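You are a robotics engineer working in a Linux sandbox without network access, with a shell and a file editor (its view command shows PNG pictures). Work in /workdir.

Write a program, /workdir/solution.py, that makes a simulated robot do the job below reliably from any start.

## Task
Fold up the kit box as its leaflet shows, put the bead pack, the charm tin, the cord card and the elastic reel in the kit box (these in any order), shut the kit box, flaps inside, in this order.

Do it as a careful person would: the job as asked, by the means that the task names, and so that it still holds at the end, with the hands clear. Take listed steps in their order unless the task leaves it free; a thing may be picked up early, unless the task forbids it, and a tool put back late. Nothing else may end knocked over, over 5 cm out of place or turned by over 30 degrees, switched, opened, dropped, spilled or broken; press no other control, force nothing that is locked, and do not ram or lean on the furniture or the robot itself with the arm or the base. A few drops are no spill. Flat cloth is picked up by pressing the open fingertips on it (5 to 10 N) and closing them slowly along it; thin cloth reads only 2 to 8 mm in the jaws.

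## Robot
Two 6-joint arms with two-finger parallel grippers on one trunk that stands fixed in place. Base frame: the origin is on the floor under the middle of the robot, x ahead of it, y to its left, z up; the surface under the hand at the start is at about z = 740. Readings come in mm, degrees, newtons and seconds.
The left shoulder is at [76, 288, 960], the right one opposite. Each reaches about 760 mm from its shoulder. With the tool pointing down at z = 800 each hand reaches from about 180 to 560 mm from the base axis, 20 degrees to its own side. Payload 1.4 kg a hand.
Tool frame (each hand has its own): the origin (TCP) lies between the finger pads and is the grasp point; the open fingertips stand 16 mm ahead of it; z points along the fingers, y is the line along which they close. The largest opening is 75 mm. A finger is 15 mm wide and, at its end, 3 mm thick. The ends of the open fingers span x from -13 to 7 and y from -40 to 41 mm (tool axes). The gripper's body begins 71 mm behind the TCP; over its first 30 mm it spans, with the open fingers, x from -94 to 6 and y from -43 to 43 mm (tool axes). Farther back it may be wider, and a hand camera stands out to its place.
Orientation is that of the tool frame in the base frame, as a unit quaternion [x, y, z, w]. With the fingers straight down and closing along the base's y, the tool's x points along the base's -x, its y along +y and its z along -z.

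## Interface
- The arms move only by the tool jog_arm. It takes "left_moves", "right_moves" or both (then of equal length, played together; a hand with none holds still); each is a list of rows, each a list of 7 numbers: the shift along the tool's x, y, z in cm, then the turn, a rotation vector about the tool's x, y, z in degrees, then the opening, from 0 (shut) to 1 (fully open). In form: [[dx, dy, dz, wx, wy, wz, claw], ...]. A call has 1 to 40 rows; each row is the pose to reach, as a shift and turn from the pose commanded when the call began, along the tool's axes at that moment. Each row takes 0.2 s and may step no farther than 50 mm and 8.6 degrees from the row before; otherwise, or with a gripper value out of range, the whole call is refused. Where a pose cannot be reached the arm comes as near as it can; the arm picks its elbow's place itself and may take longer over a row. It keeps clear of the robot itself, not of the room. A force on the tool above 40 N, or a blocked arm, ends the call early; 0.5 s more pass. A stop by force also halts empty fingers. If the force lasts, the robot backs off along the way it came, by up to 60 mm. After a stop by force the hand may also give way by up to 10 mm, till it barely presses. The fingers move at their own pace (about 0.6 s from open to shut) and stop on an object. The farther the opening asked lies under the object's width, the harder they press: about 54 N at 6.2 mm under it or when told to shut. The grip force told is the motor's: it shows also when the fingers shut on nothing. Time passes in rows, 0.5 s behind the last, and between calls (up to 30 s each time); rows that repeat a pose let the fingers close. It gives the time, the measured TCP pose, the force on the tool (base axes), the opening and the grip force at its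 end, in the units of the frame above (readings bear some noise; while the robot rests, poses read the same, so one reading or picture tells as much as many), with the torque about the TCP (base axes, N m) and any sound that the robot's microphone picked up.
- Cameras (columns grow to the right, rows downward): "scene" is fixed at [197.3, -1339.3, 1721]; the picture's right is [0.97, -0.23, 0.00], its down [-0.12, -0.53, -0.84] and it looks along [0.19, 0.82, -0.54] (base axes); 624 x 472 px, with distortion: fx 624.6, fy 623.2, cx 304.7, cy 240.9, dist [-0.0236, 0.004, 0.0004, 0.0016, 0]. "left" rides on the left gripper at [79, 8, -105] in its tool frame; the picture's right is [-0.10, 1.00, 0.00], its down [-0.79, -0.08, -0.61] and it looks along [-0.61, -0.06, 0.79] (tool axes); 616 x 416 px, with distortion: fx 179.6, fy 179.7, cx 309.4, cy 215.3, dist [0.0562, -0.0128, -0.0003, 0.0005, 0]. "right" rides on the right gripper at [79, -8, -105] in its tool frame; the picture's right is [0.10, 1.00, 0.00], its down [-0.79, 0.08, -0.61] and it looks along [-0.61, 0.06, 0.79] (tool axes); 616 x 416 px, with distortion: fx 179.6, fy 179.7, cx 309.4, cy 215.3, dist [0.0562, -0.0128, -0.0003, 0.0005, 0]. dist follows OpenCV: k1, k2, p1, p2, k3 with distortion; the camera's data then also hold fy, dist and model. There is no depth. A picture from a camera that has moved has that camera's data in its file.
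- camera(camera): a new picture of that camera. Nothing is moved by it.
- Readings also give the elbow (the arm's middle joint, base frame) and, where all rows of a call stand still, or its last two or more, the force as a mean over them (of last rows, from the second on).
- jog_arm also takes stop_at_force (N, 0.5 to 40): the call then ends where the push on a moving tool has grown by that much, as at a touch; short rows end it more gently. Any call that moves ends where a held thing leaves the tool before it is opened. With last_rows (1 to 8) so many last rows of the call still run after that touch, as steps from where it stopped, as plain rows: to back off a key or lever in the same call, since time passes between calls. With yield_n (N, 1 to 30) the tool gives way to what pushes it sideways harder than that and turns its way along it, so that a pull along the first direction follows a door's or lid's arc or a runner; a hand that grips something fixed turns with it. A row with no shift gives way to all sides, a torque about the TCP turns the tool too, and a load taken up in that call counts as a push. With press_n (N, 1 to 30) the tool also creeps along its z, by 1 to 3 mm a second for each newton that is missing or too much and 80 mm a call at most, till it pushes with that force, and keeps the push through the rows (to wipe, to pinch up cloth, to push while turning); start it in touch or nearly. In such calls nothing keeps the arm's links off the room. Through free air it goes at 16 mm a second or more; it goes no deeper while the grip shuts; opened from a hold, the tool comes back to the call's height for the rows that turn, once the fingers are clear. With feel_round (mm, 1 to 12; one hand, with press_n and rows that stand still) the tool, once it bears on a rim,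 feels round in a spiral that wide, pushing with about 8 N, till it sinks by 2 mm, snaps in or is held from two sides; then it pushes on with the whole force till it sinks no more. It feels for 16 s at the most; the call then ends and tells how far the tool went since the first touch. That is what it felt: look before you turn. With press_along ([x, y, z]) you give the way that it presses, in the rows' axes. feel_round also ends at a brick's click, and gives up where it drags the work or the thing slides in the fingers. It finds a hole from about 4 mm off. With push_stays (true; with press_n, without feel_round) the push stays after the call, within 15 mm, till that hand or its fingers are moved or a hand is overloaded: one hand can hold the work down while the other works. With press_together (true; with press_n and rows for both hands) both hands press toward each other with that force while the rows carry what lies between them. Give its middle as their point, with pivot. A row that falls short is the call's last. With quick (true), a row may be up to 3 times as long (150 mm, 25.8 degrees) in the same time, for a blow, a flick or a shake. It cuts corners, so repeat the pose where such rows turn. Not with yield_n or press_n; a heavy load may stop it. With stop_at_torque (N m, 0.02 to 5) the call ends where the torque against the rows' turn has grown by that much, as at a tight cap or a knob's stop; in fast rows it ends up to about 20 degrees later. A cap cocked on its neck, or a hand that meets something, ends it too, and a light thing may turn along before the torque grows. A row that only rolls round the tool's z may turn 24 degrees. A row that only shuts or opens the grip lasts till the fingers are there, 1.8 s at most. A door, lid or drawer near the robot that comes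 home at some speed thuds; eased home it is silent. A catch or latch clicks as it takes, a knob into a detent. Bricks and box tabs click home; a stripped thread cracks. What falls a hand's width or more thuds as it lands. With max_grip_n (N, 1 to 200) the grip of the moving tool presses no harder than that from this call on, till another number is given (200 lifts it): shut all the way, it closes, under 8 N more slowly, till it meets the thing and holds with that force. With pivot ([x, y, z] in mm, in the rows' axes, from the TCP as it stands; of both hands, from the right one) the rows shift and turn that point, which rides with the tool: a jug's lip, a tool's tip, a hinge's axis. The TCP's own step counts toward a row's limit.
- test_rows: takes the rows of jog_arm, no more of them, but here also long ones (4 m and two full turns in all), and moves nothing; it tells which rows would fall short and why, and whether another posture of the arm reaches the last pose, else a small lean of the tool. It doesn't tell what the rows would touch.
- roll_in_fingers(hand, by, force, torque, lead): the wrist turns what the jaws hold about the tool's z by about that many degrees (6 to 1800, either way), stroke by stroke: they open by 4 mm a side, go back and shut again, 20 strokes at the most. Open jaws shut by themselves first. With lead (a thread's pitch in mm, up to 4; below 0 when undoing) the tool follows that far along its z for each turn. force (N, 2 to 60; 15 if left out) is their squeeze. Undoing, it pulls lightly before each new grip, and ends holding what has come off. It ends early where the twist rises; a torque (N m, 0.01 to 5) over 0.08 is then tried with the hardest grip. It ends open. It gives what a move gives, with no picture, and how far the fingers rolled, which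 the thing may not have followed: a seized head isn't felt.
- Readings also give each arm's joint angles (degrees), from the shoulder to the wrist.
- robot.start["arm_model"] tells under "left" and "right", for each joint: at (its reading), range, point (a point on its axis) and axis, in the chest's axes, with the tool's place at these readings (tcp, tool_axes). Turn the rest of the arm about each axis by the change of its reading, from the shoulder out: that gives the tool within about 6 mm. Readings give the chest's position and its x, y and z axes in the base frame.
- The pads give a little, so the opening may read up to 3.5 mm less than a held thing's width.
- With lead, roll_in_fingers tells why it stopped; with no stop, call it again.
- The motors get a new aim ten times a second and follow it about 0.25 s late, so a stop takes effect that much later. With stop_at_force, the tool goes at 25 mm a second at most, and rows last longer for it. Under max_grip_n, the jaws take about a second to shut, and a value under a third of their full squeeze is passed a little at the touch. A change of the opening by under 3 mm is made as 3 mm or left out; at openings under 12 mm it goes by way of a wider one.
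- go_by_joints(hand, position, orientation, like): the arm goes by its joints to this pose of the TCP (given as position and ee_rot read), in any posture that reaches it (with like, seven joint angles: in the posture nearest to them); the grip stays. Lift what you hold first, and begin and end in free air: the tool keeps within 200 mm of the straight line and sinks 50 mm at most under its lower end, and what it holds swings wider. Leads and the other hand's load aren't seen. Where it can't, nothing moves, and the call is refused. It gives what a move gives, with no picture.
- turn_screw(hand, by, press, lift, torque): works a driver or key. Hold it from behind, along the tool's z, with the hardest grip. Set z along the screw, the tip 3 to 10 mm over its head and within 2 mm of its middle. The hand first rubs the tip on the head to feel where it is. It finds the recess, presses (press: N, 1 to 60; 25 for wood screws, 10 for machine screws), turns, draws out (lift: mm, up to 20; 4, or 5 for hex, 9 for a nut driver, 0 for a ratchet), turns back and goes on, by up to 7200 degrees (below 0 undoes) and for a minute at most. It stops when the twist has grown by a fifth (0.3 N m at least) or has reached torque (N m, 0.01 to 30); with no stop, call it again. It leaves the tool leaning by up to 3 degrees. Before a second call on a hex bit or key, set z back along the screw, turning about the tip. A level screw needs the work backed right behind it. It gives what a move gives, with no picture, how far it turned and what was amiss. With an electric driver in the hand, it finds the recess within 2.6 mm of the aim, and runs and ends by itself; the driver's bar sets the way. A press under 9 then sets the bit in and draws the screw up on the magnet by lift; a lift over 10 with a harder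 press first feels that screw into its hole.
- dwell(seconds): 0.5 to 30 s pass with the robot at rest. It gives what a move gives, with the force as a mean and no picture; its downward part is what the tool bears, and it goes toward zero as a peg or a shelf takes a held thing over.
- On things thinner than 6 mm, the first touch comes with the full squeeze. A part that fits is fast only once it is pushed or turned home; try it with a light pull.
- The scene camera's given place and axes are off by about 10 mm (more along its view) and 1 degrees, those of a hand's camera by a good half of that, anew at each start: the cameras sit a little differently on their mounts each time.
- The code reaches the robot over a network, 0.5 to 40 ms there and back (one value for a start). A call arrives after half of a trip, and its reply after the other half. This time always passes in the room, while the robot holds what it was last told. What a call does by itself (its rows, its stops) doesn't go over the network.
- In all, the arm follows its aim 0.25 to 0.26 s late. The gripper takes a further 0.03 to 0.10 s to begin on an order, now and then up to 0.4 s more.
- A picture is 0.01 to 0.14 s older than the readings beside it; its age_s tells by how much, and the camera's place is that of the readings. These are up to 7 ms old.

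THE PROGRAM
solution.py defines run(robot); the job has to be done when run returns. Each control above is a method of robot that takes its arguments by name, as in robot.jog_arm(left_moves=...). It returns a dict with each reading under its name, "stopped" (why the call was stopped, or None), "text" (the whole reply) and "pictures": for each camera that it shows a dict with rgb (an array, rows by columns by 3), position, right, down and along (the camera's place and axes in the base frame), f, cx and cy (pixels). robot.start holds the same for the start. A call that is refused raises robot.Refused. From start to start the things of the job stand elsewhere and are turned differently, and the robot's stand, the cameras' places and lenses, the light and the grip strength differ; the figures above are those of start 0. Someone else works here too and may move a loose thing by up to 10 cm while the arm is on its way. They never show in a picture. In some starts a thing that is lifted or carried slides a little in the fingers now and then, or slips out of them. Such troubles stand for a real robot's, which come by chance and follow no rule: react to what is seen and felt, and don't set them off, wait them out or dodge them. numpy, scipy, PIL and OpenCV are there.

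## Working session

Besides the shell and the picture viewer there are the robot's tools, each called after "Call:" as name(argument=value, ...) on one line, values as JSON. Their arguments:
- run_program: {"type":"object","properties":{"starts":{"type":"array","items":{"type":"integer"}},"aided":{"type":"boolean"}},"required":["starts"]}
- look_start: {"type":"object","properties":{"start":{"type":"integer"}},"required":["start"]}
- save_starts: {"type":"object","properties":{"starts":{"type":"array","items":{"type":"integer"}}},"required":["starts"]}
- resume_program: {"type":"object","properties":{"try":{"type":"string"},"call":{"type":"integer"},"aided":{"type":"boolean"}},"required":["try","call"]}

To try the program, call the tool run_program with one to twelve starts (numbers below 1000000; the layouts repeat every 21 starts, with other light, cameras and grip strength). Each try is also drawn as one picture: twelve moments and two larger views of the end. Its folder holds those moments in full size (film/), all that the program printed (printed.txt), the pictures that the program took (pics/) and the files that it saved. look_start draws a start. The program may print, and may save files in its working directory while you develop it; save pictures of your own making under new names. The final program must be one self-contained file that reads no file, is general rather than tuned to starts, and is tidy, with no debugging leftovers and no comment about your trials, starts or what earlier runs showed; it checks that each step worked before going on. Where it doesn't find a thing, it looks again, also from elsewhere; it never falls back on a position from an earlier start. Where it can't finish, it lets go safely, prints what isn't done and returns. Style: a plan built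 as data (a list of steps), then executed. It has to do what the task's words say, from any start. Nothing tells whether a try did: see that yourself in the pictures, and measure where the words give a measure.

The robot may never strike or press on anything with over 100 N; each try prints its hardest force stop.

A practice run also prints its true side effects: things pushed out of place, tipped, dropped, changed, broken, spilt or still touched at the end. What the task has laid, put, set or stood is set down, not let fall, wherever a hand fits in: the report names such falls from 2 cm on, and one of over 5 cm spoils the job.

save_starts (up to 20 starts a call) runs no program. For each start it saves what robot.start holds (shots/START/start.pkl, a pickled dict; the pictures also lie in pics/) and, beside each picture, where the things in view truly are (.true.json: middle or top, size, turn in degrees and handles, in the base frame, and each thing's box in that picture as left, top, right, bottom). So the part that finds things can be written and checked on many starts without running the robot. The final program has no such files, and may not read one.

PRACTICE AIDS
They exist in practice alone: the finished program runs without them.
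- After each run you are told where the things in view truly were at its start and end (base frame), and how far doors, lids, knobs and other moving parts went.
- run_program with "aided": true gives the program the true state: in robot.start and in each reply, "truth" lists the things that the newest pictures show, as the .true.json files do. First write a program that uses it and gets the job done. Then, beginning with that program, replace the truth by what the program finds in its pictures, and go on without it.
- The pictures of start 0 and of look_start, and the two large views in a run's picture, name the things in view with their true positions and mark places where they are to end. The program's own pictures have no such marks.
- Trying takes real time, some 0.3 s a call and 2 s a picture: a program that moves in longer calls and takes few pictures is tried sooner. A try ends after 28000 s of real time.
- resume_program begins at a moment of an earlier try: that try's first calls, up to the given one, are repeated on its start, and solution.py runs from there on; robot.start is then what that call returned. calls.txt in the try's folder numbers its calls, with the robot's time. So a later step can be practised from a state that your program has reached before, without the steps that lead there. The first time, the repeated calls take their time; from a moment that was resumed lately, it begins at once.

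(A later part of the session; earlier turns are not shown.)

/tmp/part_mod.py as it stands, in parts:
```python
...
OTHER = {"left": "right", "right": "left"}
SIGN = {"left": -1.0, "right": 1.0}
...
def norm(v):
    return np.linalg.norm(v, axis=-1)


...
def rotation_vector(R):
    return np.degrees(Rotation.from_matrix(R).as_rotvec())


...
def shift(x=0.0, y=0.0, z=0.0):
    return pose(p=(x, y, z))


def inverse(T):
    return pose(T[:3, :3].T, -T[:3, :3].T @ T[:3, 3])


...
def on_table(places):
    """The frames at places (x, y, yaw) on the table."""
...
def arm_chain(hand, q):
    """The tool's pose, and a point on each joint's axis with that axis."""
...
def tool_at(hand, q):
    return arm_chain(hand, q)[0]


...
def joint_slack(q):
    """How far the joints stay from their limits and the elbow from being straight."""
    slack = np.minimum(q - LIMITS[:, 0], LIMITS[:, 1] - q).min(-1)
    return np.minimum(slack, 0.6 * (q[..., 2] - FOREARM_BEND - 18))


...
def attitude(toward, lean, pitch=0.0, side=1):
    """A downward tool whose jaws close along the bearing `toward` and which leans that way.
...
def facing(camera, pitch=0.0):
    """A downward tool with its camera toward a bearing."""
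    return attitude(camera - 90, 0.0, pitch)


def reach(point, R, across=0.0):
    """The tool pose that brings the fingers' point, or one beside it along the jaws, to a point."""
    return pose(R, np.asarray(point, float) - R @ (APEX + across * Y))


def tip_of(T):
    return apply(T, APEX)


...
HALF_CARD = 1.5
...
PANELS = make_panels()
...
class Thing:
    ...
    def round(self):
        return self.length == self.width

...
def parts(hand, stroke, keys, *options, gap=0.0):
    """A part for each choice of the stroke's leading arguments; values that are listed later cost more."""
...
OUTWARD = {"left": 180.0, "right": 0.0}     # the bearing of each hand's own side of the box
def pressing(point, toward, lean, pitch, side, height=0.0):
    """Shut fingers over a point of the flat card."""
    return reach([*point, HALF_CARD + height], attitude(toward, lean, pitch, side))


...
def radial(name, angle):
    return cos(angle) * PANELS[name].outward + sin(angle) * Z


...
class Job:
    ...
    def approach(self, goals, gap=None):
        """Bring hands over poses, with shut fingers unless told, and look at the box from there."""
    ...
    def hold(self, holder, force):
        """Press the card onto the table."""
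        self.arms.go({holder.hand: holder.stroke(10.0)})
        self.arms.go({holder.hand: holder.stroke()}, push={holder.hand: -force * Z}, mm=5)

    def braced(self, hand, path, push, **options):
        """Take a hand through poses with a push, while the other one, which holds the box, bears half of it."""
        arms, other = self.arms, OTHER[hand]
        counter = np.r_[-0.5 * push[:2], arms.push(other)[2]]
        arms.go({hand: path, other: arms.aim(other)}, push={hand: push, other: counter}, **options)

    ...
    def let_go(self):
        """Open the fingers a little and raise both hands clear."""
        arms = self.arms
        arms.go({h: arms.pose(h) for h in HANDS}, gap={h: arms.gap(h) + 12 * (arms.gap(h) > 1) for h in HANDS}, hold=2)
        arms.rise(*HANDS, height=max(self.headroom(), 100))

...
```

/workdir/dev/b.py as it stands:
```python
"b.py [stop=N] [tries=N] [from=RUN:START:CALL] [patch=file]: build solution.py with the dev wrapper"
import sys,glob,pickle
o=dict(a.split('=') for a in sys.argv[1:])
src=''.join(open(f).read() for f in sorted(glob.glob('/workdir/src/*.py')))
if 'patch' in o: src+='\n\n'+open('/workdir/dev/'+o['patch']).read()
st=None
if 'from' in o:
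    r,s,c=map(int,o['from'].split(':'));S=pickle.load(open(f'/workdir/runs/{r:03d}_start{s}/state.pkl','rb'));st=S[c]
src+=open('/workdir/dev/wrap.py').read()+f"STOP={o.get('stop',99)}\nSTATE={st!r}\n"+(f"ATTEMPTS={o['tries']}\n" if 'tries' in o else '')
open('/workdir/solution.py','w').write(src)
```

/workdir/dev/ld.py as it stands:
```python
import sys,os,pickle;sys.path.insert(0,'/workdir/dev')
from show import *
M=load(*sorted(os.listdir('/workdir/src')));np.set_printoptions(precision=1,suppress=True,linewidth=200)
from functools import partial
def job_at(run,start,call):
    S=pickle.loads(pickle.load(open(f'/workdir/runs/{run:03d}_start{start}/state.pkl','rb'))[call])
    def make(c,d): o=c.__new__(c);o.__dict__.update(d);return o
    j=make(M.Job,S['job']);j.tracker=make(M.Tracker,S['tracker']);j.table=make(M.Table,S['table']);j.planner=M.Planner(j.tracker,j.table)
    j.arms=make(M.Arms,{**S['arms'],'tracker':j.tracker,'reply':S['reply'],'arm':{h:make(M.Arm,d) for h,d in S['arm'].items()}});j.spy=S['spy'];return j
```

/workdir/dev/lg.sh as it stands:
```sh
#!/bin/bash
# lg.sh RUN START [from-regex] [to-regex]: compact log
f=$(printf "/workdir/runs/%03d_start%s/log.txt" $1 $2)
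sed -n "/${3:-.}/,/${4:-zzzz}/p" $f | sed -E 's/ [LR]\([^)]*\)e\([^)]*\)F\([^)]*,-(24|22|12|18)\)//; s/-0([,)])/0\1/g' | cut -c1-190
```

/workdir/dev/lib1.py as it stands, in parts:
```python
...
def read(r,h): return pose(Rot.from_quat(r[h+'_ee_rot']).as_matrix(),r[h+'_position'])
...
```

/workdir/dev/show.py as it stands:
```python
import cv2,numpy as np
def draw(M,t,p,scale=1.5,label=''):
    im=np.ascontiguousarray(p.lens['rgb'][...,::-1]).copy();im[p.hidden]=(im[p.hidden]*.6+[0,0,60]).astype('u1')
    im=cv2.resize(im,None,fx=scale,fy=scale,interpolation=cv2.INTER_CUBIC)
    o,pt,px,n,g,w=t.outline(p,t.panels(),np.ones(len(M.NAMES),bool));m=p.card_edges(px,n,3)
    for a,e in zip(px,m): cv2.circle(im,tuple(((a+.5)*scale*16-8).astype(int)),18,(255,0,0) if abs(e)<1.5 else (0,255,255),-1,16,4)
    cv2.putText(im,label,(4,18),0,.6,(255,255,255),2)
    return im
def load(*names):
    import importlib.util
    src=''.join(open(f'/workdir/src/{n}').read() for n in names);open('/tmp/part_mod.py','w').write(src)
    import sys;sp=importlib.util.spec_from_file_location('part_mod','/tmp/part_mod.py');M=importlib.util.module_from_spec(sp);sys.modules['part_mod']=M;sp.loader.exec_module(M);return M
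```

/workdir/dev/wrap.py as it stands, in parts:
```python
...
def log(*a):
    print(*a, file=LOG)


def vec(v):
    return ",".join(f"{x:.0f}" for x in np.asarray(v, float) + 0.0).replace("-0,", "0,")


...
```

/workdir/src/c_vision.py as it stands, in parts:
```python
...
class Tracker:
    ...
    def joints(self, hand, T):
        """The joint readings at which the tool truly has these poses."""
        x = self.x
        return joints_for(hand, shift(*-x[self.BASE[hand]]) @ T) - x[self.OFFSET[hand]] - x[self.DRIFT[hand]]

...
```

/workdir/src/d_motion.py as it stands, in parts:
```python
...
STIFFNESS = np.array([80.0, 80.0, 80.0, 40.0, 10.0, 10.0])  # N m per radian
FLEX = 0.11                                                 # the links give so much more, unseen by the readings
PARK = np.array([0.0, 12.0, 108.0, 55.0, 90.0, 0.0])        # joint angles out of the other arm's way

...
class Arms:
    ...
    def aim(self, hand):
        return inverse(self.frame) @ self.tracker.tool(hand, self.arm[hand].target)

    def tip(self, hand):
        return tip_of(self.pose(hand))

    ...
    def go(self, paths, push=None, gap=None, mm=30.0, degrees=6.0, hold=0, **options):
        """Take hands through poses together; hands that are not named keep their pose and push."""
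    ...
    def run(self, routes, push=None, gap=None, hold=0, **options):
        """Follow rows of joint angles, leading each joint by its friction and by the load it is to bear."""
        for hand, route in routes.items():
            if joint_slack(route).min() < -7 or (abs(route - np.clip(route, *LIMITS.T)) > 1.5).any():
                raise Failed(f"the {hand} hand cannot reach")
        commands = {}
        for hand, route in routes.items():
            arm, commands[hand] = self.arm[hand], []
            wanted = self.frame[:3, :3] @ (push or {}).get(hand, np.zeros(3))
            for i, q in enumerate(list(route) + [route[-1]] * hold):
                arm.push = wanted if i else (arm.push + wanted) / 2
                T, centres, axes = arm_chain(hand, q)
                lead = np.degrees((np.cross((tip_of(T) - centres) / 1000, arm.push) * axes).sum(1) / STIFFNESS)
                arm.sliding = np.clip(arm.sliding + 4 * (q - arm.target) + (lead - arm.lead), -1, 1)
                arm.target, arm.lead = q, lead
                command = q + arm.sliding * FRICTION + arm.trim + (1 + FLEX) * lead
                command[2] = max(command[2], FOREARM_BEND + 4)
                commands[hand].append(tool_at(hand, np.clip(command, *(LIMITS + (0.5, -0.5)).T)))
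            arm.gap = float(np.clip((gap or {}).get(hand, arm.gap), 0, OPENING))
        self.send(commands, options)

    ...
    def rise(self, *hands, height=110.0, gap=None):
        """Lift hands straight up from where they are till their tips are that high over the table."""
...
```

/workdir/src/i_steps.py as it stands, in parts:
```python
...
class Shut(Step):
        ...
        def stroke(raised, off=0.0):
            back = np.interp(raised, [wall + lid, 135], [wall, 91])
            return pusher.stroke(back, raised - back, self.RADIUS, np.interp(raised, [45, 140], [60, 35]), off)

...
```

```bash
cd /workdir; sed -n '/== 0/,$p' runs/047_start0/log.txt | cut -c1-200; dev/lg.sh 47 19 "== 0" "FAILED"
```

```text
== 0 fold up the left side @14 14s real 55s
   team@14 [('l', ['left side', 0, 12, 1]), ('r', [[30, 0], 0, 32, 10, -1])] margin 11
15 approach/travel L(-154,3,90)e(-2,3,0) R(34,0,92)e(4,0,2)
   look@17 ok n2 fit125,125 place(424,134,-102) off(0,0,0;0.1)
18 p1512/hold R(34,-2,12)e(4,-2,1)
19 p1512/hold R(36,1,8)e(6,1,6)F(0,0,-24)
20 <genexpr>/raise_edg L(-153,3,100)e(0,3,92) R(29,1,18)e(-1,1,17)F(0,0,-24) !! stopped in row 1 (right hand): the arm was blocked (hand on something outside); the comman
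   FAILED stopped in row 1 (right hand): the arm was blocked (hand on something outside); the commanded pose is now the measured one
21 let_go L(-153,4,90)e(0,0,0) R(37,-2,3)e(0,0,0)
22 let_go/rise L(-153,3,99)e(0,-2,-1) R(40,2,88)e(2,3,-12)
   team@22 [('l', ['left side', 0, 12, 1]), ('r', [[30, 0], 0, 32, 10, -1])] margin 11
23 approach/rise R(40,5,91)e(1,3,1)
24 approach/travel L(-153,1,91)e(-1,1,1) R(33,2,81)e(3,2,-9)
   look@26 ok n2 fit121,124 place(425,134,-102) off(-2,0,1;-0.0)
27 p1512/hold R(34,-1,5)e(4,-1,-7)
28 p1512/hold R(24,4,19)e(-6,4,17)F(0,0,-24) !! stopped in row 5 (right hand): the arm was blocked (hand on something outside); the comman
   FAILED stopped in row 5 (right hand): the arm was blocked (hand on something outside); the commanded pose is now the measured one
29 let_go L(-152,1,91)e(0,0,-0) R(33,2,4)e(0,1,1)
30 let_go/rise L(-152,0,99)e(0,-1,-1) R(39,2,82)e(6,0,-18)
31 <module>/rise R(43,3,85)e(4,1,-13)
== end @31 34s real 111s {'rfe': 0.0, 'fw': 0.0, 'wt': -0.0, 'iw': -0.0, 'RS': 0.0, 'rbe': 0.0, 'bw': -0.0, 'lfe': 0.0, 'LS': 0.0, 'lbe': 0.0, 'lw': 0.0, 'rw': 0.0, 'lid': -0.0}
== 0 fold up the left side @14 14s real 55s
   team@14 [('l', ['left side', 0, 12, 1]), ('r', [[30, 0], 0, 32, 10, -1])] margin 11
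15 approach/travel L(-154,0,89)e(-1,0,-1) R(29,3,93)e(-1,3,3)
   look@17 ok n2 fit123,125 place(447,64,-94) off(0,0,0;0.0)
18 p1512/hold R(31,-3,9)e(1,-3,-3)
19 p1512/hold
20 <genexpr>/raise_edg L(-154,-1,8)e(-1,-1,0)
21 <genexpr>/raise_edg L(-153,-5,2)e(-1,-5,2)F(0,0,-3)
22 <genexpr>/raise_edg L(-145,-5,2)e(-2,-5,2)F(5,0,-5)
23 <genexpr>/raise_edg L(-139,-5,3)e(3,-5,3)F(12,0,-6)
24 <genexpr>/raise_edg L(-140,-5,6)e(2,-5,-2)F(12,0,0) LS=4
25 <genexpr>/raise_edg L(-61,-7,20)e(79,-7,4)F(13,0,0) LS=0
26 <genexpr>/raise_edg L(-150,-1,39)e(1,-1,0)
27 <genexpr>/raise_edg L(-152,-2,8)e(1,-2,0)
28 <genexpr>/raise_edg L(-151,-6,2)e(0,-6,2)F(0,0,-3)
29 <genexpr>/raise_edg L(-146,-5,2)e(-3,-5,2)F(5,0,-5)
30 <genexpr>/raise_edg L(-140,-5,3)e(3,-5,3)F(14,0,-6)
31 <genexpr>/raise_edg L(-140,-6,7)e(2,-6,-1)F(14,0,0) LS=5
32 <genexpr>/raise_edg L(-52,-16,18)e(88,-16,2)F(15,0,-1) LS=0
33 <genexpr>/raise_edg L(-150,0,38)e(1,0,-1)
34 <genexpr>/raise_edg L(-152,-2,8)e(0,-2,0)
35 <genexpr>/raise_edg L(-152,-4,2)e(0,-4,2)F(0,0,-3)
36 <genexpr>/raise_edg L(-144,-4,2)e(-2,-4,2)F(5,0,-5)
37 <genexpr>/raise_edg L(-141,-4,2)e(2,-4,2)F(16,0,-6)
38 <genexpr>/raise_edg L(-141,-4,6)e(1,-4,-2)F(16,0,-1) LS=4
39 <genexpr>/raise_edg L(-54,-20,14)e(86,-20,-2)F(16,0,-2) LS=-0
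40 <genexpr>/raise_edg L(-151,0,37)e(0,0,-2)
   FAILED its edge slips off the finger
```

```bash
cd /workdir && dev/lg.sh 47 18 "== 0" "== 1" | head -24; dev/lg.sh 47 18 "== 4"
```

```text
== 0 fold up the left side @14 14s real 56s
   team@14 [('l', ['left side', 0, 12, 1]), ('r', [[30, 0], 0, 32, 10, -1])] margin 11
15 approach/travel L(-153,0,90)e(-1,0,0) R(29,-1,90)e(-1,-1,0)
   look@17 ok n2 fit122,123 place(395,83,-76) off(0,0,0;0.1)
18 p1512/hold R(30,-1,12)e(0,-1,1)
19 p1512/hold
20 <genexpr>/raise_edg L(-154,0,7)e(-1,0,-1)
21 <genexpr>/raise_edg L(-155,-6,-1)e(-4,-6,-1)F(0,0,-3)
22 <genexpr>/raise_edg L(-147,-8,0)e(-5,-8,0)F(5,0,-5)
23 <genexpr>/raise_edg L(-141,-9,0)e(2,-9,0)F(12,0,-6)
24 <genexpr>/raise_edg L(-140,-9,11)e(2,-9,3)F(12,0,0) LS=13
25 <genexpr>/raise_edg L(-137,-9,21)e(4,-9,5)F(13,0,0) LS=27
26 <genexpr>/raise_edg L(-132,-9,29)e(5,-9,6)F(12,0,-3) LS=39
27 <genexpr>/raise_edg L(-127,-8,34)e(6,-8,4)F(12,0,-5) LS=46
28 <genexpr>/raise_edg L(-147,0,29)e(0,0,0) LS=19
29 p1516 L(-156,-3,1)e(0,-3,-1)
30 p1517 L(-153,-4,0)e(-22,-4,-1)F(0,0,-2)
31 p1518/follow L(-130,-8,11)e(-4,-8,-1)F(1,0,3) LS=30
32 p1518/follow L(-126,-8,17)e(-2,-8,1)F(1,0,3) LS=39
33 p1518/follow L(-120,-7,24)e(0,-7,2)F(3,0,3) LS=51
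34 p1518/follow L(-112,-7,29)e(1,-7,2)F(4,0,2) LS=64
35 p1518/follow L(-108,-7,31)e(-3,-7,-1)F(4,0,1) LS=70
36 p1518/follow L(-101,-7,33)e(0,-7,0)F(4,0,0) LS=82
37 p1518/follow L(-94,-7,33)e(0,-7,0)F(5,0,-1) LS=96
== 4 fold in the right back ear @118 150s real 495s
   team@118 [('r', ['right', 22, 50, 18]), ('l', [[-35, 0], 180, 32, 10, 1])] margin 11
119 approach/rise R(38,-3,99)e(-1,-2,-4)
120 approach/travel L(-37,-4,99)e(-2,-4,-3) R(127,88,99)e(3,-1,-4)
   look@122 ok n2 fit81,133 place(389,86,-73) off(1,0,0;0.0)
123 p1560/hold L(-36,-2,11)e(-1,-2,-1)
124 p1560/hold
125 p1561 R(128,87,10)e(3,-2,-3)
126 p1564 R(83,92,5)e(7,0,-8)F(-1,-1,0) RS=94 rbe=28
127 p1564 R(83,89,18)e(26,27,-8)F(0,-1,0) rbe=35
128 p1564 R(86,51,27)e(13,26,-1)F(1,-1,0) RS=91 rbe=102 box(5,-12,-1;-8;t0)
129 p1564 R(97,42,31)e(8,25,3)F(1,0,0) RS=78 rbe=133 box(5,-12,-1;-8;t0)
130 p1565 R(64,68,18)e(5,-1,-6) RS=90 rbe=72 box(5,-12,-1;-8;t0)
131 measure/rise L(-34,-9,103)e(1,1,1) R(67,68,93)e(4,0,-9) RS=86 rbe=67 box(2,-13,0;-9;t0)
   look@133 BAD n2 fit22,92 place(389,86,-73) 
   look@133 ok n2 fit75,98 place(378,80,-81) off(-1,-2,0;-1.1)
   measured LS=81(79) lfe=82(85) lbe=90(90) RS=87(86) rfe=0(-14) rbe=64(67)
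   FAILED it stands at 64 degrees
134 let_go L(-36,-1,105)e(0,1,2) R(58,90,87)e(4,2,-6)
135 let_go/rise R(61,91,96)e(4,1,-7)
   team@135 [('r', ['right', 22, 50, 18]), ('l', [[-35, 0], 180, 32, 10, 1])] margin 11
136 approach/rise R(64,94,101)e(3,3,-2)
137 approach/travel L(-33,-1,101)e(2,-1,-1) R(126,88,97)e(2,-1,-6)
   look@139 ok n2 fit92,133 place(377,79,-81) off(-1,1,0;-0.1)
140 p1560/hold L(-35,-2,11)e(0,-2,0)
141 p1560/hold
142 p1561 R(128,87,10)e(3,-2,-3)
143 p1564 R(74,86,7)e(-3,-6,-6)F(-1,-1,0)
144 p1564 R(58,61,21)e(0,-1,-6)F(0,-1,0) rbe=119
145 p1564 R(77,27,24)e(3,2,-5)F(1,-1,0) RS=85 rbe=164
146 p1564 R(92,22,25)e(3,5,-4)F(1,0,0) RS=71 rbe=172
147 p1565 R(63,70,19)e(4,1,-5) rbe=106
148 measure/rise L(-37,-6,103)e(1,-1,1) R(68,68,95)e(5,-1,-8) rbe=92
   look@150 ok n2 fit79,91 place(376,80,-81) off(1,-1,0;0.5)
   measured LS=81(79) lfe=83(85) lbe=90(90) RS=71(72) rfe=0(-14) rbe=88(92)
== 5 fold in the right front ear @150 189s real 622s
   team@150 [('r', ['right', 40, 10]), ('l', [[-35, 0], 180, 32, 10, 1])] margin 10
151 approach/rise L(-35,-4,107)e(1,0,2) R(73,71,99)e(5,0,-7)
152 approach/travel L(-34,-2,106)e(1,-2,0) R(104,-99,100)e(1,-2,-6)g42
   look@154 ok n2 fit101,141 place(376,81,-81) off(0,0,0;-0.0)
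155 p1581/hold L(-35,-3,11)e(0,-3,-1)
156 p1581/hold
157 p1582 R(105,-100,21)e(2,-3,-6)g42
158 p1583 R(107,-108,19)e(13,-12,-8)g22 rfe=-7 RS=73
159 p1584 R(93,-110,21)e(11,-18,-6)g6 rfe=10 RS=88
160 p1585 R(93,-17,19)e(-1,8,-8)g6 rfe=166 RS=83
161 p1586 R(67,-63,20)e(3,-1,-7)g5 rfe=85
162 measure/rise L(-35,-2,108)e(-1,2,1) R(66,-66,100)e(-1,-3,-7)g5 rfe=82
   look@164 ok n2 fit111,131 place(375,81,-82) off(0,-1,0;-0.6)
   measured LS=81(79) lfe=84(84) lbe=90(90) RS=79(82) rfe=80(82) rbe=88(92)
== 6 raise and lock the front wall @164 216s real 702s
   slide 375,81,-82 -> 375,141,-22 of 375,141,-22 [('left', 270, 10, 10)]
165 approach/rise R(63,-67,102)e(-2,-2,-2)g5
166 approach/travel L(-97,9,102)e(0,-1,-1)g48 R(369,-95,151)e(0,-5,2)g5
   look@167 ok n1 fit101,137 place(375,81,-82) off(0,0,0;0.4)
168 carry/pinch L(-102,8,18)e(-1,-2,-1)g48
169 carry/pinch L(-98,8,18)e(-2,-2,-1)g2 LS=90 box(-4,1,0;-0;t0)
170 make_read/carry L(-116,-71,22)e(-1,-1,1)g2 box(-60,8,1;60;t1)
171 make_read/carry L(-98,10,20)e(-1,0,1)g2
172 make_read/carry L(-98,11,18)e(-2,1,-1)g24 LS=87
173 make_read/rise L(-98,12,104)e(0,1,1)g24
   look@174 ok n1 fit125,164 place(375,142,-22) off(0,1,0;-0.4)
   team@174 [('r', [10, 15]), ('l', ['left', 90, 15, 30])] margin 10
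175 approach/travel L(-96,15,103)e(1,0,1)g48 R(6,-139,93)e(-1,-3,-9)
   look@177 ok n2 fit99,120 place(374,143,-22) off(1,0,0;0.3)
178 p1624/pinch L(-99,16,19)e(-2,1,0)g48
179 p1624/pinch L(-100,15,18)e(-4,0,-1)g2 LS=90 box(-3,0,0;-0;t0)
180 p1625/get_under L(-97,20,43)e(0,2,0)g2 R(7,-176,41)e(-1,-3,-7) LS=86 box(0,2,20;-0;t6)
181 p1625/get_under R(8,-171,3)e(1,-2,-5) box(0,2,20;-0;t6)
182 p1625/get_under R(13,-158,7)e(6,-17,-1) box(0,2,20;-0;t6) !! stopped in row 4 (right hand): the force on the tool passed its limit at 40 N (the reading
   FAILED stopped in row 4 (right hand): the force on the tool passed its limit at 40 N (the readings are from after the stop); the commanded pose is now the measured one
183 let_go L(-96,19,42)e(0,0,0)g14 R(14,-157,7)e(1,-1,0)
184 let_go/rise L(-95,19,104)e(1,0,1)g14 R(13,-160,97)e(-1,-3,-5)
   team@184 [('r', [10, 15]), ('l', ['left', 90, 15, 30])] margin 10
185 approach/rise R(11,-162,98)e(-1,-3,-4)
186 approach/travel L(-95,16,104)e(2,1,1)g48 R(7,-140,94)e(-1,-4,-8)
   look@188 ok n2 fit89,124 place(375,143,-22) off(0,1,0;0.1)
189 p1624/pinch L(-100,15,17)e(-3,0,-2)g48
190 p1624/pinch L(-102,15,16)e(-5,0,-3)g2 LS=90 box(-4,0,0;0;t0)
191 p1625/get_under L(-95,19,44)e(2,1,2)g2 R(5,-180,41)e(-3,-8,-7) LS=86 box(1,2,22;0;t6)
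192 p1625/get_under R(6,-176,2)e(-1,-7,-6) box(2,2,23;0;t6)
193 p1625/get_under R(10,-162,3)e(2,-22,-5) box(2,2,23;0;t6) !! stopped in row 4 (right hand): the force on the tool passed its limit at 40 N (the reading
   FAILED stopped in row 4 (right hand): the force on the tool passed its limit at 40 N (the readings are from after the stop); the commanded pose is now the measured one
194 let_go L(-95,19,44)e(0,0,0)g14 R(9,-161,4)e(0,-1,0)
195 let_go/rise L(-95,19,103)e(0,0,0)g14 R(9,-166,102)e(0,-5,0)
196 <module>/rise L(-96,20,143)e(-1,1,1)g14 R(9,-170,141)e(0,-4,-1)
== end @196 262s real 839s {'iw': -0.0, 'wt': -0.1, 'fw': 0.1, 'rfe': 81.6, 'lfe': 84.3, 'RS': 82.2, 'LS': 85.4, 'bw': -0.1, 'rbe': 91.4, 'lbe': 89.6, 'lw': 0.0, 'lid': 0.2, 'rw': 0.0}
```

```bash
cd /workdir && cat > /tmp/t1.py <<'E'
import sys;sys.path.insert(0,'dev')
from ld import *
for s in (19,0,18,8):
    j=job_at(47,s,14);B=M.on_table(j.tracker.place)
    T=B@M.pressing((30,0),0,32,10,-1);q=j.tracker.joints('right',T)
    Tt,P,A=M.arm_chain('right',q);J=np.cross(A,(M.tip_of(Tt)-P)/1000)
    for F in (22,26.6):
        lead=np.degrees(J@[0,0,-F]/M.STIFFNESS);D=M.inverse(Tt)@M.tool_at('right',q+lead)
        print(s,F,q,lead,M.norm(D[:3,3]).round(),M.norm(M.rotation_vector(D[:3,:3])).round(1),'tau',J@[0,0,-F])
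E
python3 /tmp/t1.py; grep -l "blocked" runs/*/printed.txt | head; grep -h -o "N=[0-9]*\|F=[0-9]*" dev/e1[0-9].py dev/e2[0-3].py | sort | uniq -c; sed -n 1,30p dev/e13.py | cut -c1-220
```

```text
19 22 [30.6 51.7 90.1  5.7 69.2 40.3] [ 0.   7.8  4.6  2.9 10.1 -3.7] 126.0 17.9 tau [ 0.  11.   6.4  2.   1.8 -0.6]
19 26.6 [30.6 51.7 90.1  5.7 69.2 40.3] [ 0.   9.5  5.5  3.5 12.2 -4.4] 151.0 21.7 tau [ 0.  13.2  7.7  2.5  2.1 -0.8]
0 22 [38.8 53.9 87.2 10.6 78.9 63.4] [ 0.   8.   4.7  3.   8.8 -3.2] 129.0 17.9 tau [ 0.  11.2  6.5  2.1  1.5 -0.6]
0 26.6 [38.8 53.9 87.2 10.6 78.9 63.4] [ 0.   9.7  5.6  3.6 10.6 -3.8] 155.0 21.7 tau [ 0.  13.5  7.9  2.5  1.9 -0.7]
18 22 [33.7 53.4 86.7 14.9 64.2 30.9] [ 0.   7.4  4.1  1.8 11.7 -3.5] 115.0 17.1 tau [ 0.  10.4  5.7  1.2  2.  -0.6]
18 26.6 [33.7 53.4 86.7 14.9 64.2 30.9] [ 0.   9.   4.9  2.2 14.1 -4.3] 138.0 20.8 tau [ 0.  12.5  6.9  1.5  2.5 -0.7]
8 22 [34.2 52.9 89.8  4.8 82.6 60.8] [ 0.   8.2  4.9  3.6  7.1 -3.3] 133.0 18.2 tau [ 0.  11.4  6.8  2.5  1.2 -0.6]
8 26.6 [34.2 52.9 89.8  4.8 82.6 60.8] [ 0.   9.9  5.9  4.3  8.6 -4. ] 160.0 22.0 tau [ 0.  13.8  8.2  3.   1.5 -0.7]
runs/047_start0/printed.txt
runs/047_start8/printed.txt
     34 F=
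      2 N=
def run(robot):
    g=Rig3(robot)
    g.go(right=hand([150,-30,120],lean(20,0),X),left=hand([-20,0,60],lean(10,230),X),claw=dict(right=0,left=1))
    P=lambda x,y,z,a=0:hand([x,y,z],lean(0,0),Rz(a)@X)
    g.go(left=P(-20,0,10));g.go(left=P(-20,0,2),F=dict(left=[0,0,-12]),mm=5)
    g.go(left=P(-44,-40,2,8),F=dict(left=[-4,-7,-12]),mm=5,hold=2)
    g.go(left=P(-44,-40,2,8),F=dict(left=[0,0,-3]));g.up('left',50);g.show('up','left');g.rebox()
    h,s,N='left',-1,8
    def Lh(r,z,phi): 
        T=hand([s*r,0,z],lean(phi,0),X);T[:3,3]+=T[:3,1]*np.sign(T[0,1])*s*2;return T
    g.go(left=[Lh(155,50,0),Lh(150,8,0)],claw=dict(left=0));g.hold('right',45,0,20)
    g.go(**{h:Lh(148,0,0)},F={h:[0,0,-3]},mm=5)
    g.go(**{h:Lh(140,0,0)},F={h:[-3*s,0,-3]},mm=3)
    g.go(**{h:Lh(140,0,0)},F={h:[-N*s,0,-3]},mm=3)
    for a in(10,20,30):
        c,n=np.cos(np.radians(a)),np.sin(np.radians(a));p=min(a/5,4)
        g.go(**{h:Lh(96.5+43*c,43*n,a*.9)},F={h:[-s*(N*c+p*n),0,p*c-N*n]},mm=4,deg=5);g.show(f'up{a}',h)
    g.go(**{h:[Lh(152,20,20),Lh(152,4,-35)]})
    R=frame(lean(35,180),X)
    g.go(left=hand([-131,0,2],R[:,2],X),mm=6)
    g.arc('left',[-96.5,0,1],[-1,0,0],[0,0,1],R,31,10,143,3,7,step=25,tag='L')
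    g.up('left',70);g.mark('left up')
    g.up('right',80)
    g.go(right=[hand([165,0,80],lean(35,0),X),hand([160,0,8],lean(35,0),X)])
    def pinch(a,z=25,roll=10):
        M=pose(np.eye(3),[-96.5,0,1])@pose(Ry(-a),[0,0,0]);return M@hand([0,0,z],[0,0,-1],X)
    g.go(left=pinch(10,70),claw=dict(left=.5));g.go(left=pinch(10,18));g.go(left=pinch(10,18),claw=dict(left=0),hold=4);g.show('pinched','left')
    for a in(20,30,40):
        g.go(left=pinch(a,18));g.show(f'tilt{a}','left')
    g.pic('right')
```

```bash
cd /workdir && python3 - <<'E'
def sub(f,a,b,n=1):
    s=open(f).read();assert s.count(a)>=1,(f,a);open(f,'w').write(s.replace(a,b) if n==0 else s.replace(a,b,n))
f='src/d_motion.py'
sub(f,'''                lead = np.degrees((np.cross((tip_of(T) - centres) / 1000, arm.push) * axes).sum(1) / STIFFNESS)
''','''                levers = np.cross(axes, tip_of(T) - centres)
                lead = levers @ arm.push / 1000 / STIFFNESS
                lead = np.degrees(lead) * MOST_LEAD / max(norm(lead @ levers), MOST_LEAD)
''')
sub(f,'''PARK = np''','''MOST_LEAD = 120.0                                           # with its command farther off, an arm counts as blocked
PARK = np''')
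E
cat > dev/p1.py <<'E'
class Trial(Step):
    title = "trial"
    def __init__(self, hand): self.hand = hand
    def perform(self, job):
        arms, hand = job.arms, self.hand
        name = f"{hand} side"; P = PANELS[name]; w = P.width; out = P.outward; s = SIGN[hand]; o = OUTWARD[hand]
        side = 1 if hand == "left" else -1
        def at(R, across, angle, radius, dz=0.0):
            return reach(P.hinge + radius * radial(name, angle) - HALF_CARD * radial(name, angle + 90) + dz * Z, R, across)
        def chisel(skew, p): return lambda a: facing(o + 180 + s * skew, p)
        V = [("backs8", lambda a: attitude(o, -max(0.9 * a, 0), 12, side), 0, 3, 8, 0),
             ("chis30/-15/8", chisel(30, -15), 0, 1, 8, 0),
             ("chis45/-25/8", chisel(45, -25), 0, 2, 8, 0),
             ("chis30/-15/12", chisel(30, -15), 0, 1, 12, 0),
             ("pad8", lambda a: attitude(o, 10, 12, side), side * 37.5, 0, 8, 75),
             ("pad12", lambda a: attitude(o, 10, 12, side), side * 37.5, 0, 12, 75),
             ("chis60/-10/10", chisel(60, -10), 0, 3, 10, 0)]
        holder = parts(OTHER[hand], pressing, [()], [(-s * 45, 0)], [o + 180], [32], [10], [-side])[0]
        first = True
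        for tag, R, across, thick, N, gap in V:
            if across and (R(0)[:, 1] * across) @ out < 0: across = -across
            m = joint_slack(job.tracker.joints(hand, arms.frame @ at(R(0), across, 0, w + 13)))
            if m < 2:
                log("RES", hand, tag, "unreachable", round(m)); continue
            if first:
                job.approach({hand: at(R(0), across, 0, w + 13), holder.hand: holder.stroke()}); job.hold(holder, 20); first = False
            arms.go({hand: [at(R(0), across, 0, w + 13, 40), at(R(0), across, 0, w + 12, 8)]}, gap={hand: gap})
            arms.go({hand: at(R(0), across, 0, w + 10)}, push={hand: -3 * Z}, mm=4)
            job.braced(hand, at(R(0), across, 0, w + thick), -4 * out - 3 * Z, mm=3)
            job.braced(hand, at(R(0), across, 0, w + thick), -N * out - 3 * Z, hold=1)
            z0 = arms.tip(hand)[2] - tip_of(arms.aim(hand))[2]; res = [arms.robot.ang["LS" if s < 0 else "RS"]]
            for a in (8, 16):
                push = min(a / 5, 4) * radial(name, a + 90) - N * radial(name, a)
                goal = at(R(a), across, a, w + thick, z0)
                job.braced(hand, goal, push, mm=3, degrees=4)
                res.append(arms.robot.ang["LS" if s < 0 else "RS"])
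                slip = norm(arms.tip(hand) - tip_of(goal))
                if slip > 20: break
            log("RES", hand, tag, vec(res), f"z0 {z0:.0f} off {slip:.0f}")
            job.braced(hand, at(R(0), across, 16, w + 14, 10), np.zeros(3))
        if not first:
            job.let_go()
            T = arms.arm[hand].sent
            r = arms.robot.go_by_joints(hand=hand, position=list(T[:3, 3] + (0, 0, 10)), orientation=list(Rotation.from_matrix(T[:3, :3]).as_quat()))
            log("RES gbj", np.round(np.array(r[hand + "_position"]) - T[:3, 3], 1).tolist(), r["text"][-200:].replace("\n", "|"))
            arms.reply = r; arms.arm[hand].sent = shift(z=10) @ T
            arms.rise(hand, height=140); arms.go({hand: shift(z=-30) @ arms.aim(hand)})
PLAN = [Trial("left"), Trial("right")]
def attempt(job, steps):
    try: steps[0].perform(job)
    except Failed: job.let_go()
E
python3 dev/b.py patch=p1.py && python3 -c "import solution"
```

```text
(no output)
```

Call:
run_program(starts=[19,0,18,8], aided=true)

```text
start 19: the program ran to its end; ended at 152 s after 125 calls; force stops 0; side effects: none; picture: runs/048_start19/film.png
truly, at the start (base frame, mm): kit box middle [462.0, 67.0, 741.0], turned -93.0 degrees; bead pack middle [333.0, -183.0, 754.0], turned -81.0 degrees; kit box inside top [464.0, 67.0, 743.0], turned -93.0 degrees; charm tin middle [402.0, -173.0, 754.0], turned -81.0 degrees; cord card middle [476.0, -162.0, 754.0], turned -81.0 degrees; elastic reel middle [550.0, -151.0, 754.0], turned -81.0 degrees; beige goods board middle [442.0, -167.0, 743.0], turned -81.0 degrees; kit box inner wall middle [327.0, 74.0, 741.0], turned to 0.0 degrees (shut 90.0, open 0.0); kit box wall top middle [351.0, 73.0, 741.0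], turned to -0.0 degrees (shut 90.0, open 0.0); kit box front wall middle [376.0, 72.0, 741.0], turned to -0.0 degrees (shut 90.0, open 0.0); kit box right front ear middle [367.0, -46.0, 741.0], turned to -0.0 degrees (shut 90.0, open 0.0); kit box left front ear middle [381.0, 190.0, 741.0], turned to -0.0 degrees (shut 90.0, open 0.0); kit box right side middle [455.0, -51.0, 741.0], turned to 0.0 degrees (shut 90.0, open 0.0); kit box left side middle [469.0, 185.0, 741.0], turned to 0.0 degrees (shut 90.0, open 0.0); kit box right back ear middle [540.0, -56.0, 741.0], turned to 0.0 degrees (shut 90.0, open 0.0); kit box back wall middle [548.0, 62.0, 741.0], turned to -0.0 degrees (shut 90.0, open 0.0)
truly, at the end (base frame, mm): kit box middle [462.0, 67.0, 742.0], turned -93.0 degrees; bead pack middle [333.0, -183.0, 754.0], turned -81.0 degrees; kit box inside top [464.0, 67.0, 743.0], turned -93.0 degrees; charm tin middle [402.0, -173.0, 754.0], turned -81.0 degrees; cord card middle [476.0, -161.0, 754.0], turned -83.0 degrees; elastic reel middle [550.0, -151.0, 754.0], turned -81.0 degrees; kit box right side middle [456.0, -50.0, 745.0], turned to 10.1 degrees (shut 90.0, open 0.0); kit box left side middle [469.0, 185.0, 742.0], turned to 0.0 degrees (shut 90.0, open 0.0); kit box right front ear middle [368.0, -45.0, 745.0], turned to 0.0 degrees (shut 90.0, open 0.0); kit box front wall middle [377.0, 72.0, 742.0], turned to 0.0 degrees (shut 90.0, open 0.0); kit box right back ear middle [541.0, -55.0, 745.0], turned to 0.0 degrees (shut 90.0, open 0.0); kit box left front ear middle [382.0, 190.0, 742.0], turned to 0.0 degrees (shut 90.0, open 0.0); beige goods board middle [442.0, -167.0, 743.0], turned -81.0 degrees; kit box back wall middle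 [548.0, 62.0, 742.0], turned to 0.0 degrees (shut 90.0, open 0.0); kit box left back ear middle [554.0, 180.0, 742.0], turned to 0.3 degrees (shut 90.0, open 0.0); kit box wall top middle [352.0, 74.0, 742.0], turned to -0.0 degrees (shut 90.0, open 0.0)
truly, parts that move: kit box inner wall turns from 90 (shut) to 0 (open) degrees: 0 at the start, 0 to 0 on the way, -0 at the end; kit box wall top turns from 90 (shut) to 0 (open) degrees: -0 at the start, -0 to -0 on the way, -0 at the end; kit box front wall turns from 90 (shut) to 0 (open) degrees: -0 at the start, -0 to -0 on the way, 0 at the end; kit box right front ear turns from 90 (shut) to 0 (open) degrees: -0 at the start, -0 to -0 on the way, 0 at the end; kit box left front ear turns from 90 (shut) to 0 (open) degrees: -0 at the start, -0 to -0 on the way, 0 at the end; kit box right side turns from 90 (shut) to 0 (open) degrees: 0 at the start, 0 to 31.9 on the way, 10.1 at the end; kit box left side turns from 90 (shut) to 0 (open) degrees: 0 at the start, 0 to 15.3 on the way, 0 at the end; kit box right back ear turns from 90 (shut) to 0 (open) degrees: 0 at the start, 0 to 0 on the way, 0 at the end

start 0: the program ran to its end; ended at 149 s after 120 calls; force stops 0; side effects: none; picture: runs/048_start0/film.png
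truly, at the start (base frame, mm): kit box middle [427.0, 132.0, 741.0], turned -103.0 degrees; bead pack middle [616.0, -187.0, 754.0], turned 91.0 degrees; kit box inside top [428.0, 132.0, 743.0], turned -103.0 degrees; charm tin middle [546.0, -188.0, 754.0], turned 91.0 degrees; cord card middle [471.0, -190.0, 754.0], turned 91.0 degrees; elastic reel middle [396.0, -191.0, 754.0], turned 91.0 degrees; kit box right front ear middle [315.0, 37.0, 741.0], turned to -0.0 degrees (shut 90.0, open 0.0); kit box front wall middle [343.0, 151.0, 741.0], turned to -0.0 degrees (shut 90.0, open 0.0); kit box wall top middle [319.0, 157.0, 741.0], turned to -0.0 degrees (shut 90.0, open 0.0); kit box inner wall middle [295.0, 162.0, 741.0], turned to 0.0 degrees (shut 90.0, open 0.0); kit box right side middle [401.0, 17.0, 741.0], turned to 0.0 degrees (shut 90.0, open 0.0); kit box right back ear middle [484.0, -1.0, 741.0], turned to 0.0 degrees (shut 90.0, open 0.0); kit box back wall middle [510.0, 114.0, 741.0], turned to -0.0 degrees (shut 90.0, open 0.0); kit box left front ear middle [367.0, 267.0, 741.0], turned to -0.0 degrees (shut 90.0, open 0.0); kit box left side middle [453.0, 248.0, 741.0], turned to 0.0 degrees (shut 90.0, open 0.0); kit box left back ear middle [536.0, 229.0, 741.0], turned to 0.0 degrees (shut 90.0, open 0.0)
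truly, at the end (base frame, mm): kit box middle [435.0, 147.0, 742.0], turned -102.0 degrees; bead pack middle [616.0, -187.0, 754.0], turned 91.0 degrees; kit box inside top [436.0, 146.0, 743.0], turned -102.0 degrees; charm tin middle [546.0, -188.0, 754.0], turned 91.0 degrees; cord card middle [471.0, -190.0, 754.0], turned 91.0 degrees; elastic reel middle [396.0, -191.0, 754.0], turned 91.0 degrees; kit box right side middle [410.0, 31.0, 742.0], turned to 0.0 degrees (shut 90.0, open 0.0); kit box left side middle [460.0, 262.0, 742.0], turned to 0.0 degrees (shut 90.0, open 0.0); kit box right front ear middle [324.0, 50.0, 742.0], turned to 0.0 degrees (shut 90.0, open 0.0); kit box front wall middle [351.0, 165.0, 742.0], turned to 0.1 degrees (shut 90.0, open 0.0); kit box right back ear middle [493.0, 13.0, 742.0], turned to 0.0 degrees (shut 90.0, open 0.0); kit box left front ear middle [374.0, 281.0, 742.0], turned to 0.0 degrees (shut 90.0, open 0.0); kit box back wall middle [518.0, 128.0, 742.0], turned to -0.0 degrees (shut 90.0, open 0.0); kit box left back ear middle [543.0, 244.0, 742.0], turned to 0.1 degrees (shut 90.0, open 0.0); kit box wall top middle [327.0, 170.0, 742.0], turned to -0.0 degrees (shut 90.0, open 0.0); kit box inner wall middle [303.0, 175.0, 742.0], turned to -0.0 degrees (shut 90.0, open 0.0)
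truly, parts that move: kit box right front ear turns from 90 (shut) to 0 (open) degrees: -0 at the start, -0 to -0 on the way, 0 at the end; kit box front wall turns from 90 (shut) to 0 (open) degrees: -0 at the start, -0 to 0.1 on the way, 0.1 at the end; kit box wall top turns from 90 (shut) to 0 (open) degrees: -0 at the start, -0 to -0 on the way, -0 at the end; kit box inner wall turns from 90 (shut) to 0 (open) degrees: 0 at the start, 0 to 0 on the way, -0 at the end; kit box right side turns from 90 (shut) to 0 (open) degrees: 0 at the start, 0 to 3.8 on the way, 0 at the end; kit box right back ear turns from 90 (shut) to 0 (open) degrees: 0 at the start, 0 to 0 on the way, 0 at the end; kit box back wall turns from 90 (shut) to 0 (open) degrees: -0 at the start, -0 to -0 on the way, -0 at the end; kit box left front ear turns from 90 (shut) to 0 (open) degrees: -0 at the start, -0 to -0 on the way, 0 at the end

start 18: the program ran to its end; ended at 152 s after 126 calls; force stops 0; side effects: none; picture: runs/048_start18/film.png
truly, at the start (base frame, mm): kit box middle [410.0, 82.0, 741.0], turned -77.0 degrees; bead pack middle [577.0, -258.0, 754.0], turned 72.0 degrees; kit box inside top [412.0, 82.0, 743.0], turned -77.0 degrees; charm tin middle [511.0, -236.0, 754.0], turned 72.0 degrees; cord card middle [440.0, -213.0, 754.0], turned 72.0 degrees; elastic reel middle [369.0, -189.0, 754.0], turned 72.0 degrees; kit box inner wall middle [279.0, 51.0, 741.0], turned to -0.0 degrees (shut 90.0, open 0.0); kit box wall top middle [302.0, 56.0, 741.0], turned to -0.0 degrees (shut 90.0, open 0.0); kit box front wall middle [326.0, 62.0, 741.0], turned to -0.0 degrees (shut 90.0, open 0.0); kit box right front ear middle [352.0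, -53.0, 741.0], turned to -0.0 degrees (shut 90.0, open 0.0); kit box left front ear middle [297.0, 176.0, 741.0], turned to -0.0 degrees (shut 90.0, open 0.0); kit box right side middle [437.0, -33.0, 741.0], turned to 0.0 degrees (shut 90.0, open 0.0); kit box left side middle [383.0, 197.0, 741.0], turned to 0.0 degrees (shut 90.0, open 0.0); beige goods board middle [473.0, -224.0, 743.0], turned 72.0 degrees; kit box back wall middle [493.0, 102.0, 741.0], turned to -0.0 degrees (shut 90.0, open 0.0); kit box right back ear middle [520.0, -13.0, 741.0], turned to 0.0 degrees (shut 90.0, open 0.0)
truly, at the end (base frame, mm): kit box middle [411.0, 81.0, 742.0], turned -77.0 degrees; bead pack middle [577.0, -258.0, 754.0], turned 72.0 degrees; kit box inside top [413.0, 81.0, 743.0], turned -77.0 degrees; charm tin middle [511.0, -236.0, 754.0], turned 72.0 degrees; cord card middle [440.0, -213.0, 754.0], turned 72.0 degrees; elastic reel middle [369.0, -189.0, 754.0], turned 72.0 degrees; kit box right side middle [438.0, -34.0, 743.0], turned to 5.1 degrees (shut 90.0, open 0.0); kit box left side middle [384.0, 195.0, 748.0], turned to 16.7 degrees (shut 90.0, open 0.0); kit box right back ear middle [521.0, -14.0, 743.0], turned to 0.1 degrees (shut 90.0, open 0.0); kit box right front ear middle [352.0, -54.0, 743.0], turned to 0.0 degrees (shut 90.0, open 0.0); kit box left front ear middle [299.0, 175.0, 748.0], turned to 0.0 degrees (shut 90.0, open 0.0); kit box front wall middle [327.0, 61.0, 742.0], turned to 0.0 degrees (shut 90.0, open 0.0); kit box left back ear middle [467.0, 214.0, 748.0], turned to 0.0 degrees (shut 90.0, open 0.0); kit box back wall middle [494.0, 100.0, 742.0], turned to -0.0 degrees (shut 90.0, open 0.0); kit box wall top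 middle [303.0, 55.0, 742.0], turned to -0.0 degrees (shut 90.0, open 0.0); kit box inner wall middle [279.0, 50.0, 742.0], turned to -0.0 degrees (shut 90.0, open 0.0)
truly, parts that move: kit box inner wall turns from 90 (shut) to 0 (open) degrees: -0 at the start, -0 to -0 on the way, -0 at the end; kit box wall top turns from 90 (shut) to 0 (open) degrees: -0 at the start, -0 to -0 on the way, -0 at the end; kit box front wall turns from 90 (shut) to 0 (open) degrees: -0 at the start, -0 to -0 on the way, 0 at the end; kit box right front ear turns from 90 (shut) to 0 (open) degrees: -0 at the start, -0 to -0 on the way, 0 at the end; kit box left front ear turns from 90 (shut) to 0 (open) degrees: -0 at the start, -0 to -0 on the way, 0 at the end; kit box right side turns from 90 (shut) to 0 (open) degrees: 0 at the start, 0 to 22.3 on the way, 5.1 at the end; kit box left side turns from 90 (shut) to 0 (open) degrees: 0 at the start, 0 to 42.3 on the way, 16.7 at the end; kit box back wall turns from 90 (shut) to 0 (open) degrees: -0 at the start, -0 to -0 on the way, -0 at the end

start 8: the program ran to its end; ended at 120 s after 97 calls; force stops 0; side effects: none; picture: runs/048_start8/film.png
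truly, at the start (base frame, mm): kit box middle [482.0, 84.0, 741.0], turned -111.0 degrees; bead pack middle [452.0, -125.0, 754.0], turned -101.0 degrees; kit box inside top [484.0, 84.0, 743.0], turned -111.0 degrees; charm tin middle [521.0, -138.0, 754.0], turned -101.0 degrees; cord card middle [594.0, -153.0, 754.0], turned -101.0 degrees; elastic reel middle [668.0, -167.0, 754.0], turned -101.0 degrees; kit box inner wall middle [357.0, 134.0, 741.0], turned to 0.0 degrees (shut 90.0, open 0.0); kit box wall top middle [379.0, 125.0, 741.0], turned to -0.0 degrees (shut 90.0, open 0.0); kit box front wall middle [402.0, 116.0, 741.0], turned to -0.0 degrees (shut 90.0, open 0.0); kit box right front ear middle [358.0, 6.0, 741.0], turned to -0.0 degrees (shut 90.0, open 0.0); kit box left front ear middle [443.0, 226.0, 741.0], turned to -0.0 degrees (shut 90.0, open 0.0); kit box right side middle [439.0, -26.0, 741.0], turned to 0.0 degrees (shut 90.0, open 0.0); kit box left side middle [525.0, 195.0, 741.0], turned to 0.0 degrees (shut 90.0, open 0.0); kit box back wall middle [562.0, 53.0, 741.0], turned to -0.0 degrees (shut 90.0, open 0.0); kit box right back ear middle [519.0, -56.0, 741.0], turned to 0.0 degrees (shut 90.0, open 0.0); kit box left back ear middle [605.0, 163.0, 741.0], turned to 0.0 degrees (shut 90.0, open 0.0)
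truly, at the end (base frame, mm): kit box middle [486.0, 89.0, 742.0], turned -111.0 degrees; bead pack middle [456.0, -100.0, 754.0], turned -126.0 degrees; kit box inside top [487.0, 89.0, 743.0], turned -111.0 degrees; charm tin middle [521.0, -138.0, 754.0], turned -101.0 degrees; cord card middle [595.0, -153.0, 754.0], turned -101.0 degrees; elastic reel middle [668.0, -167.0, 754.0], turned -101.0 degrees; kit box right side middle [442.0, -21.0, 742.0], turned to -0.0 degrees (shut 90.0, open 0.0); kit box left side middle [529.0, 199.0, 742.0], turned to 0.1 degrees (shut 90.0, open 0.0); kit box right back ear middle [522.0, -51.0, 742.0], turned to 0.0 degrees (shut 90.0, open 0.0); kit box front wall middle [406.0, 121.0, 742.0], turned to 0.0 degrees (shut 90.0, open 0.0); kit box right front ear middle [361.0, 12.0, 742.0], turned to 0.0 degrees (shut 90.0, open 0.0); kit box left front ear middle [447.0, 231.0, 742.0], turned to 0.0 degrees (shut 90.0, open 0.0); kit box back wall middle [566.0, 58.0, 742.0], turned to 0.0 degrees (shut 90.0, open 0.0); kit box left back ear middle [608.0, 168.0, 742.0], turned to 0.0 degrees (shut 90.0, open 0.0); kit box wall top middle [383.0, 130.0, 742.0], turned to -0.0 degrees (shut 90.0, open 0.0); kit box inner wall middle [360.0, 139.0, 742.0], turned to -0.0 degrees (shut 90.0, open 0.0)
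truly, parts that move: kit box inner wall turns from 90 (shut) to 0 (open) degrees: 0 at the start, 0 to 0 on the way, -0 at the end; kit box wall top turns from 90 (shut) to 0 (open) degrees: -0 at the start, -0 to -0 on the way, -0 at the end; kit box front wall turns from 90 (shut) to 0 (open) degrees: -0 at the start, -0 to -0 on the way, 0 at the end; kit box right front ear turns from 90 (shut) to 0 (open) degrees: -0 at the start, -0 to -0 on the way, 0 at the end; kit box left front ear turns from 90 (shut) to 0 (open) degrees: -0 at the start, -0 to -0 on the way, 0 at the end; kit box right side turns from 90 (shut) to 0 (open) degrees: 0 at the start, 0 to 0.5 on the way, -0 at the end; kit box left side turns from 90 (shut) to 0 (open) degrees: 0 at the start, 0 to 11.3 on the way, 0.1 at the end; kit box back wall turns from 90 (shut) to 0 (open) degrees: -0 at the start, -0 to -0 on the way, 0 at the end
```

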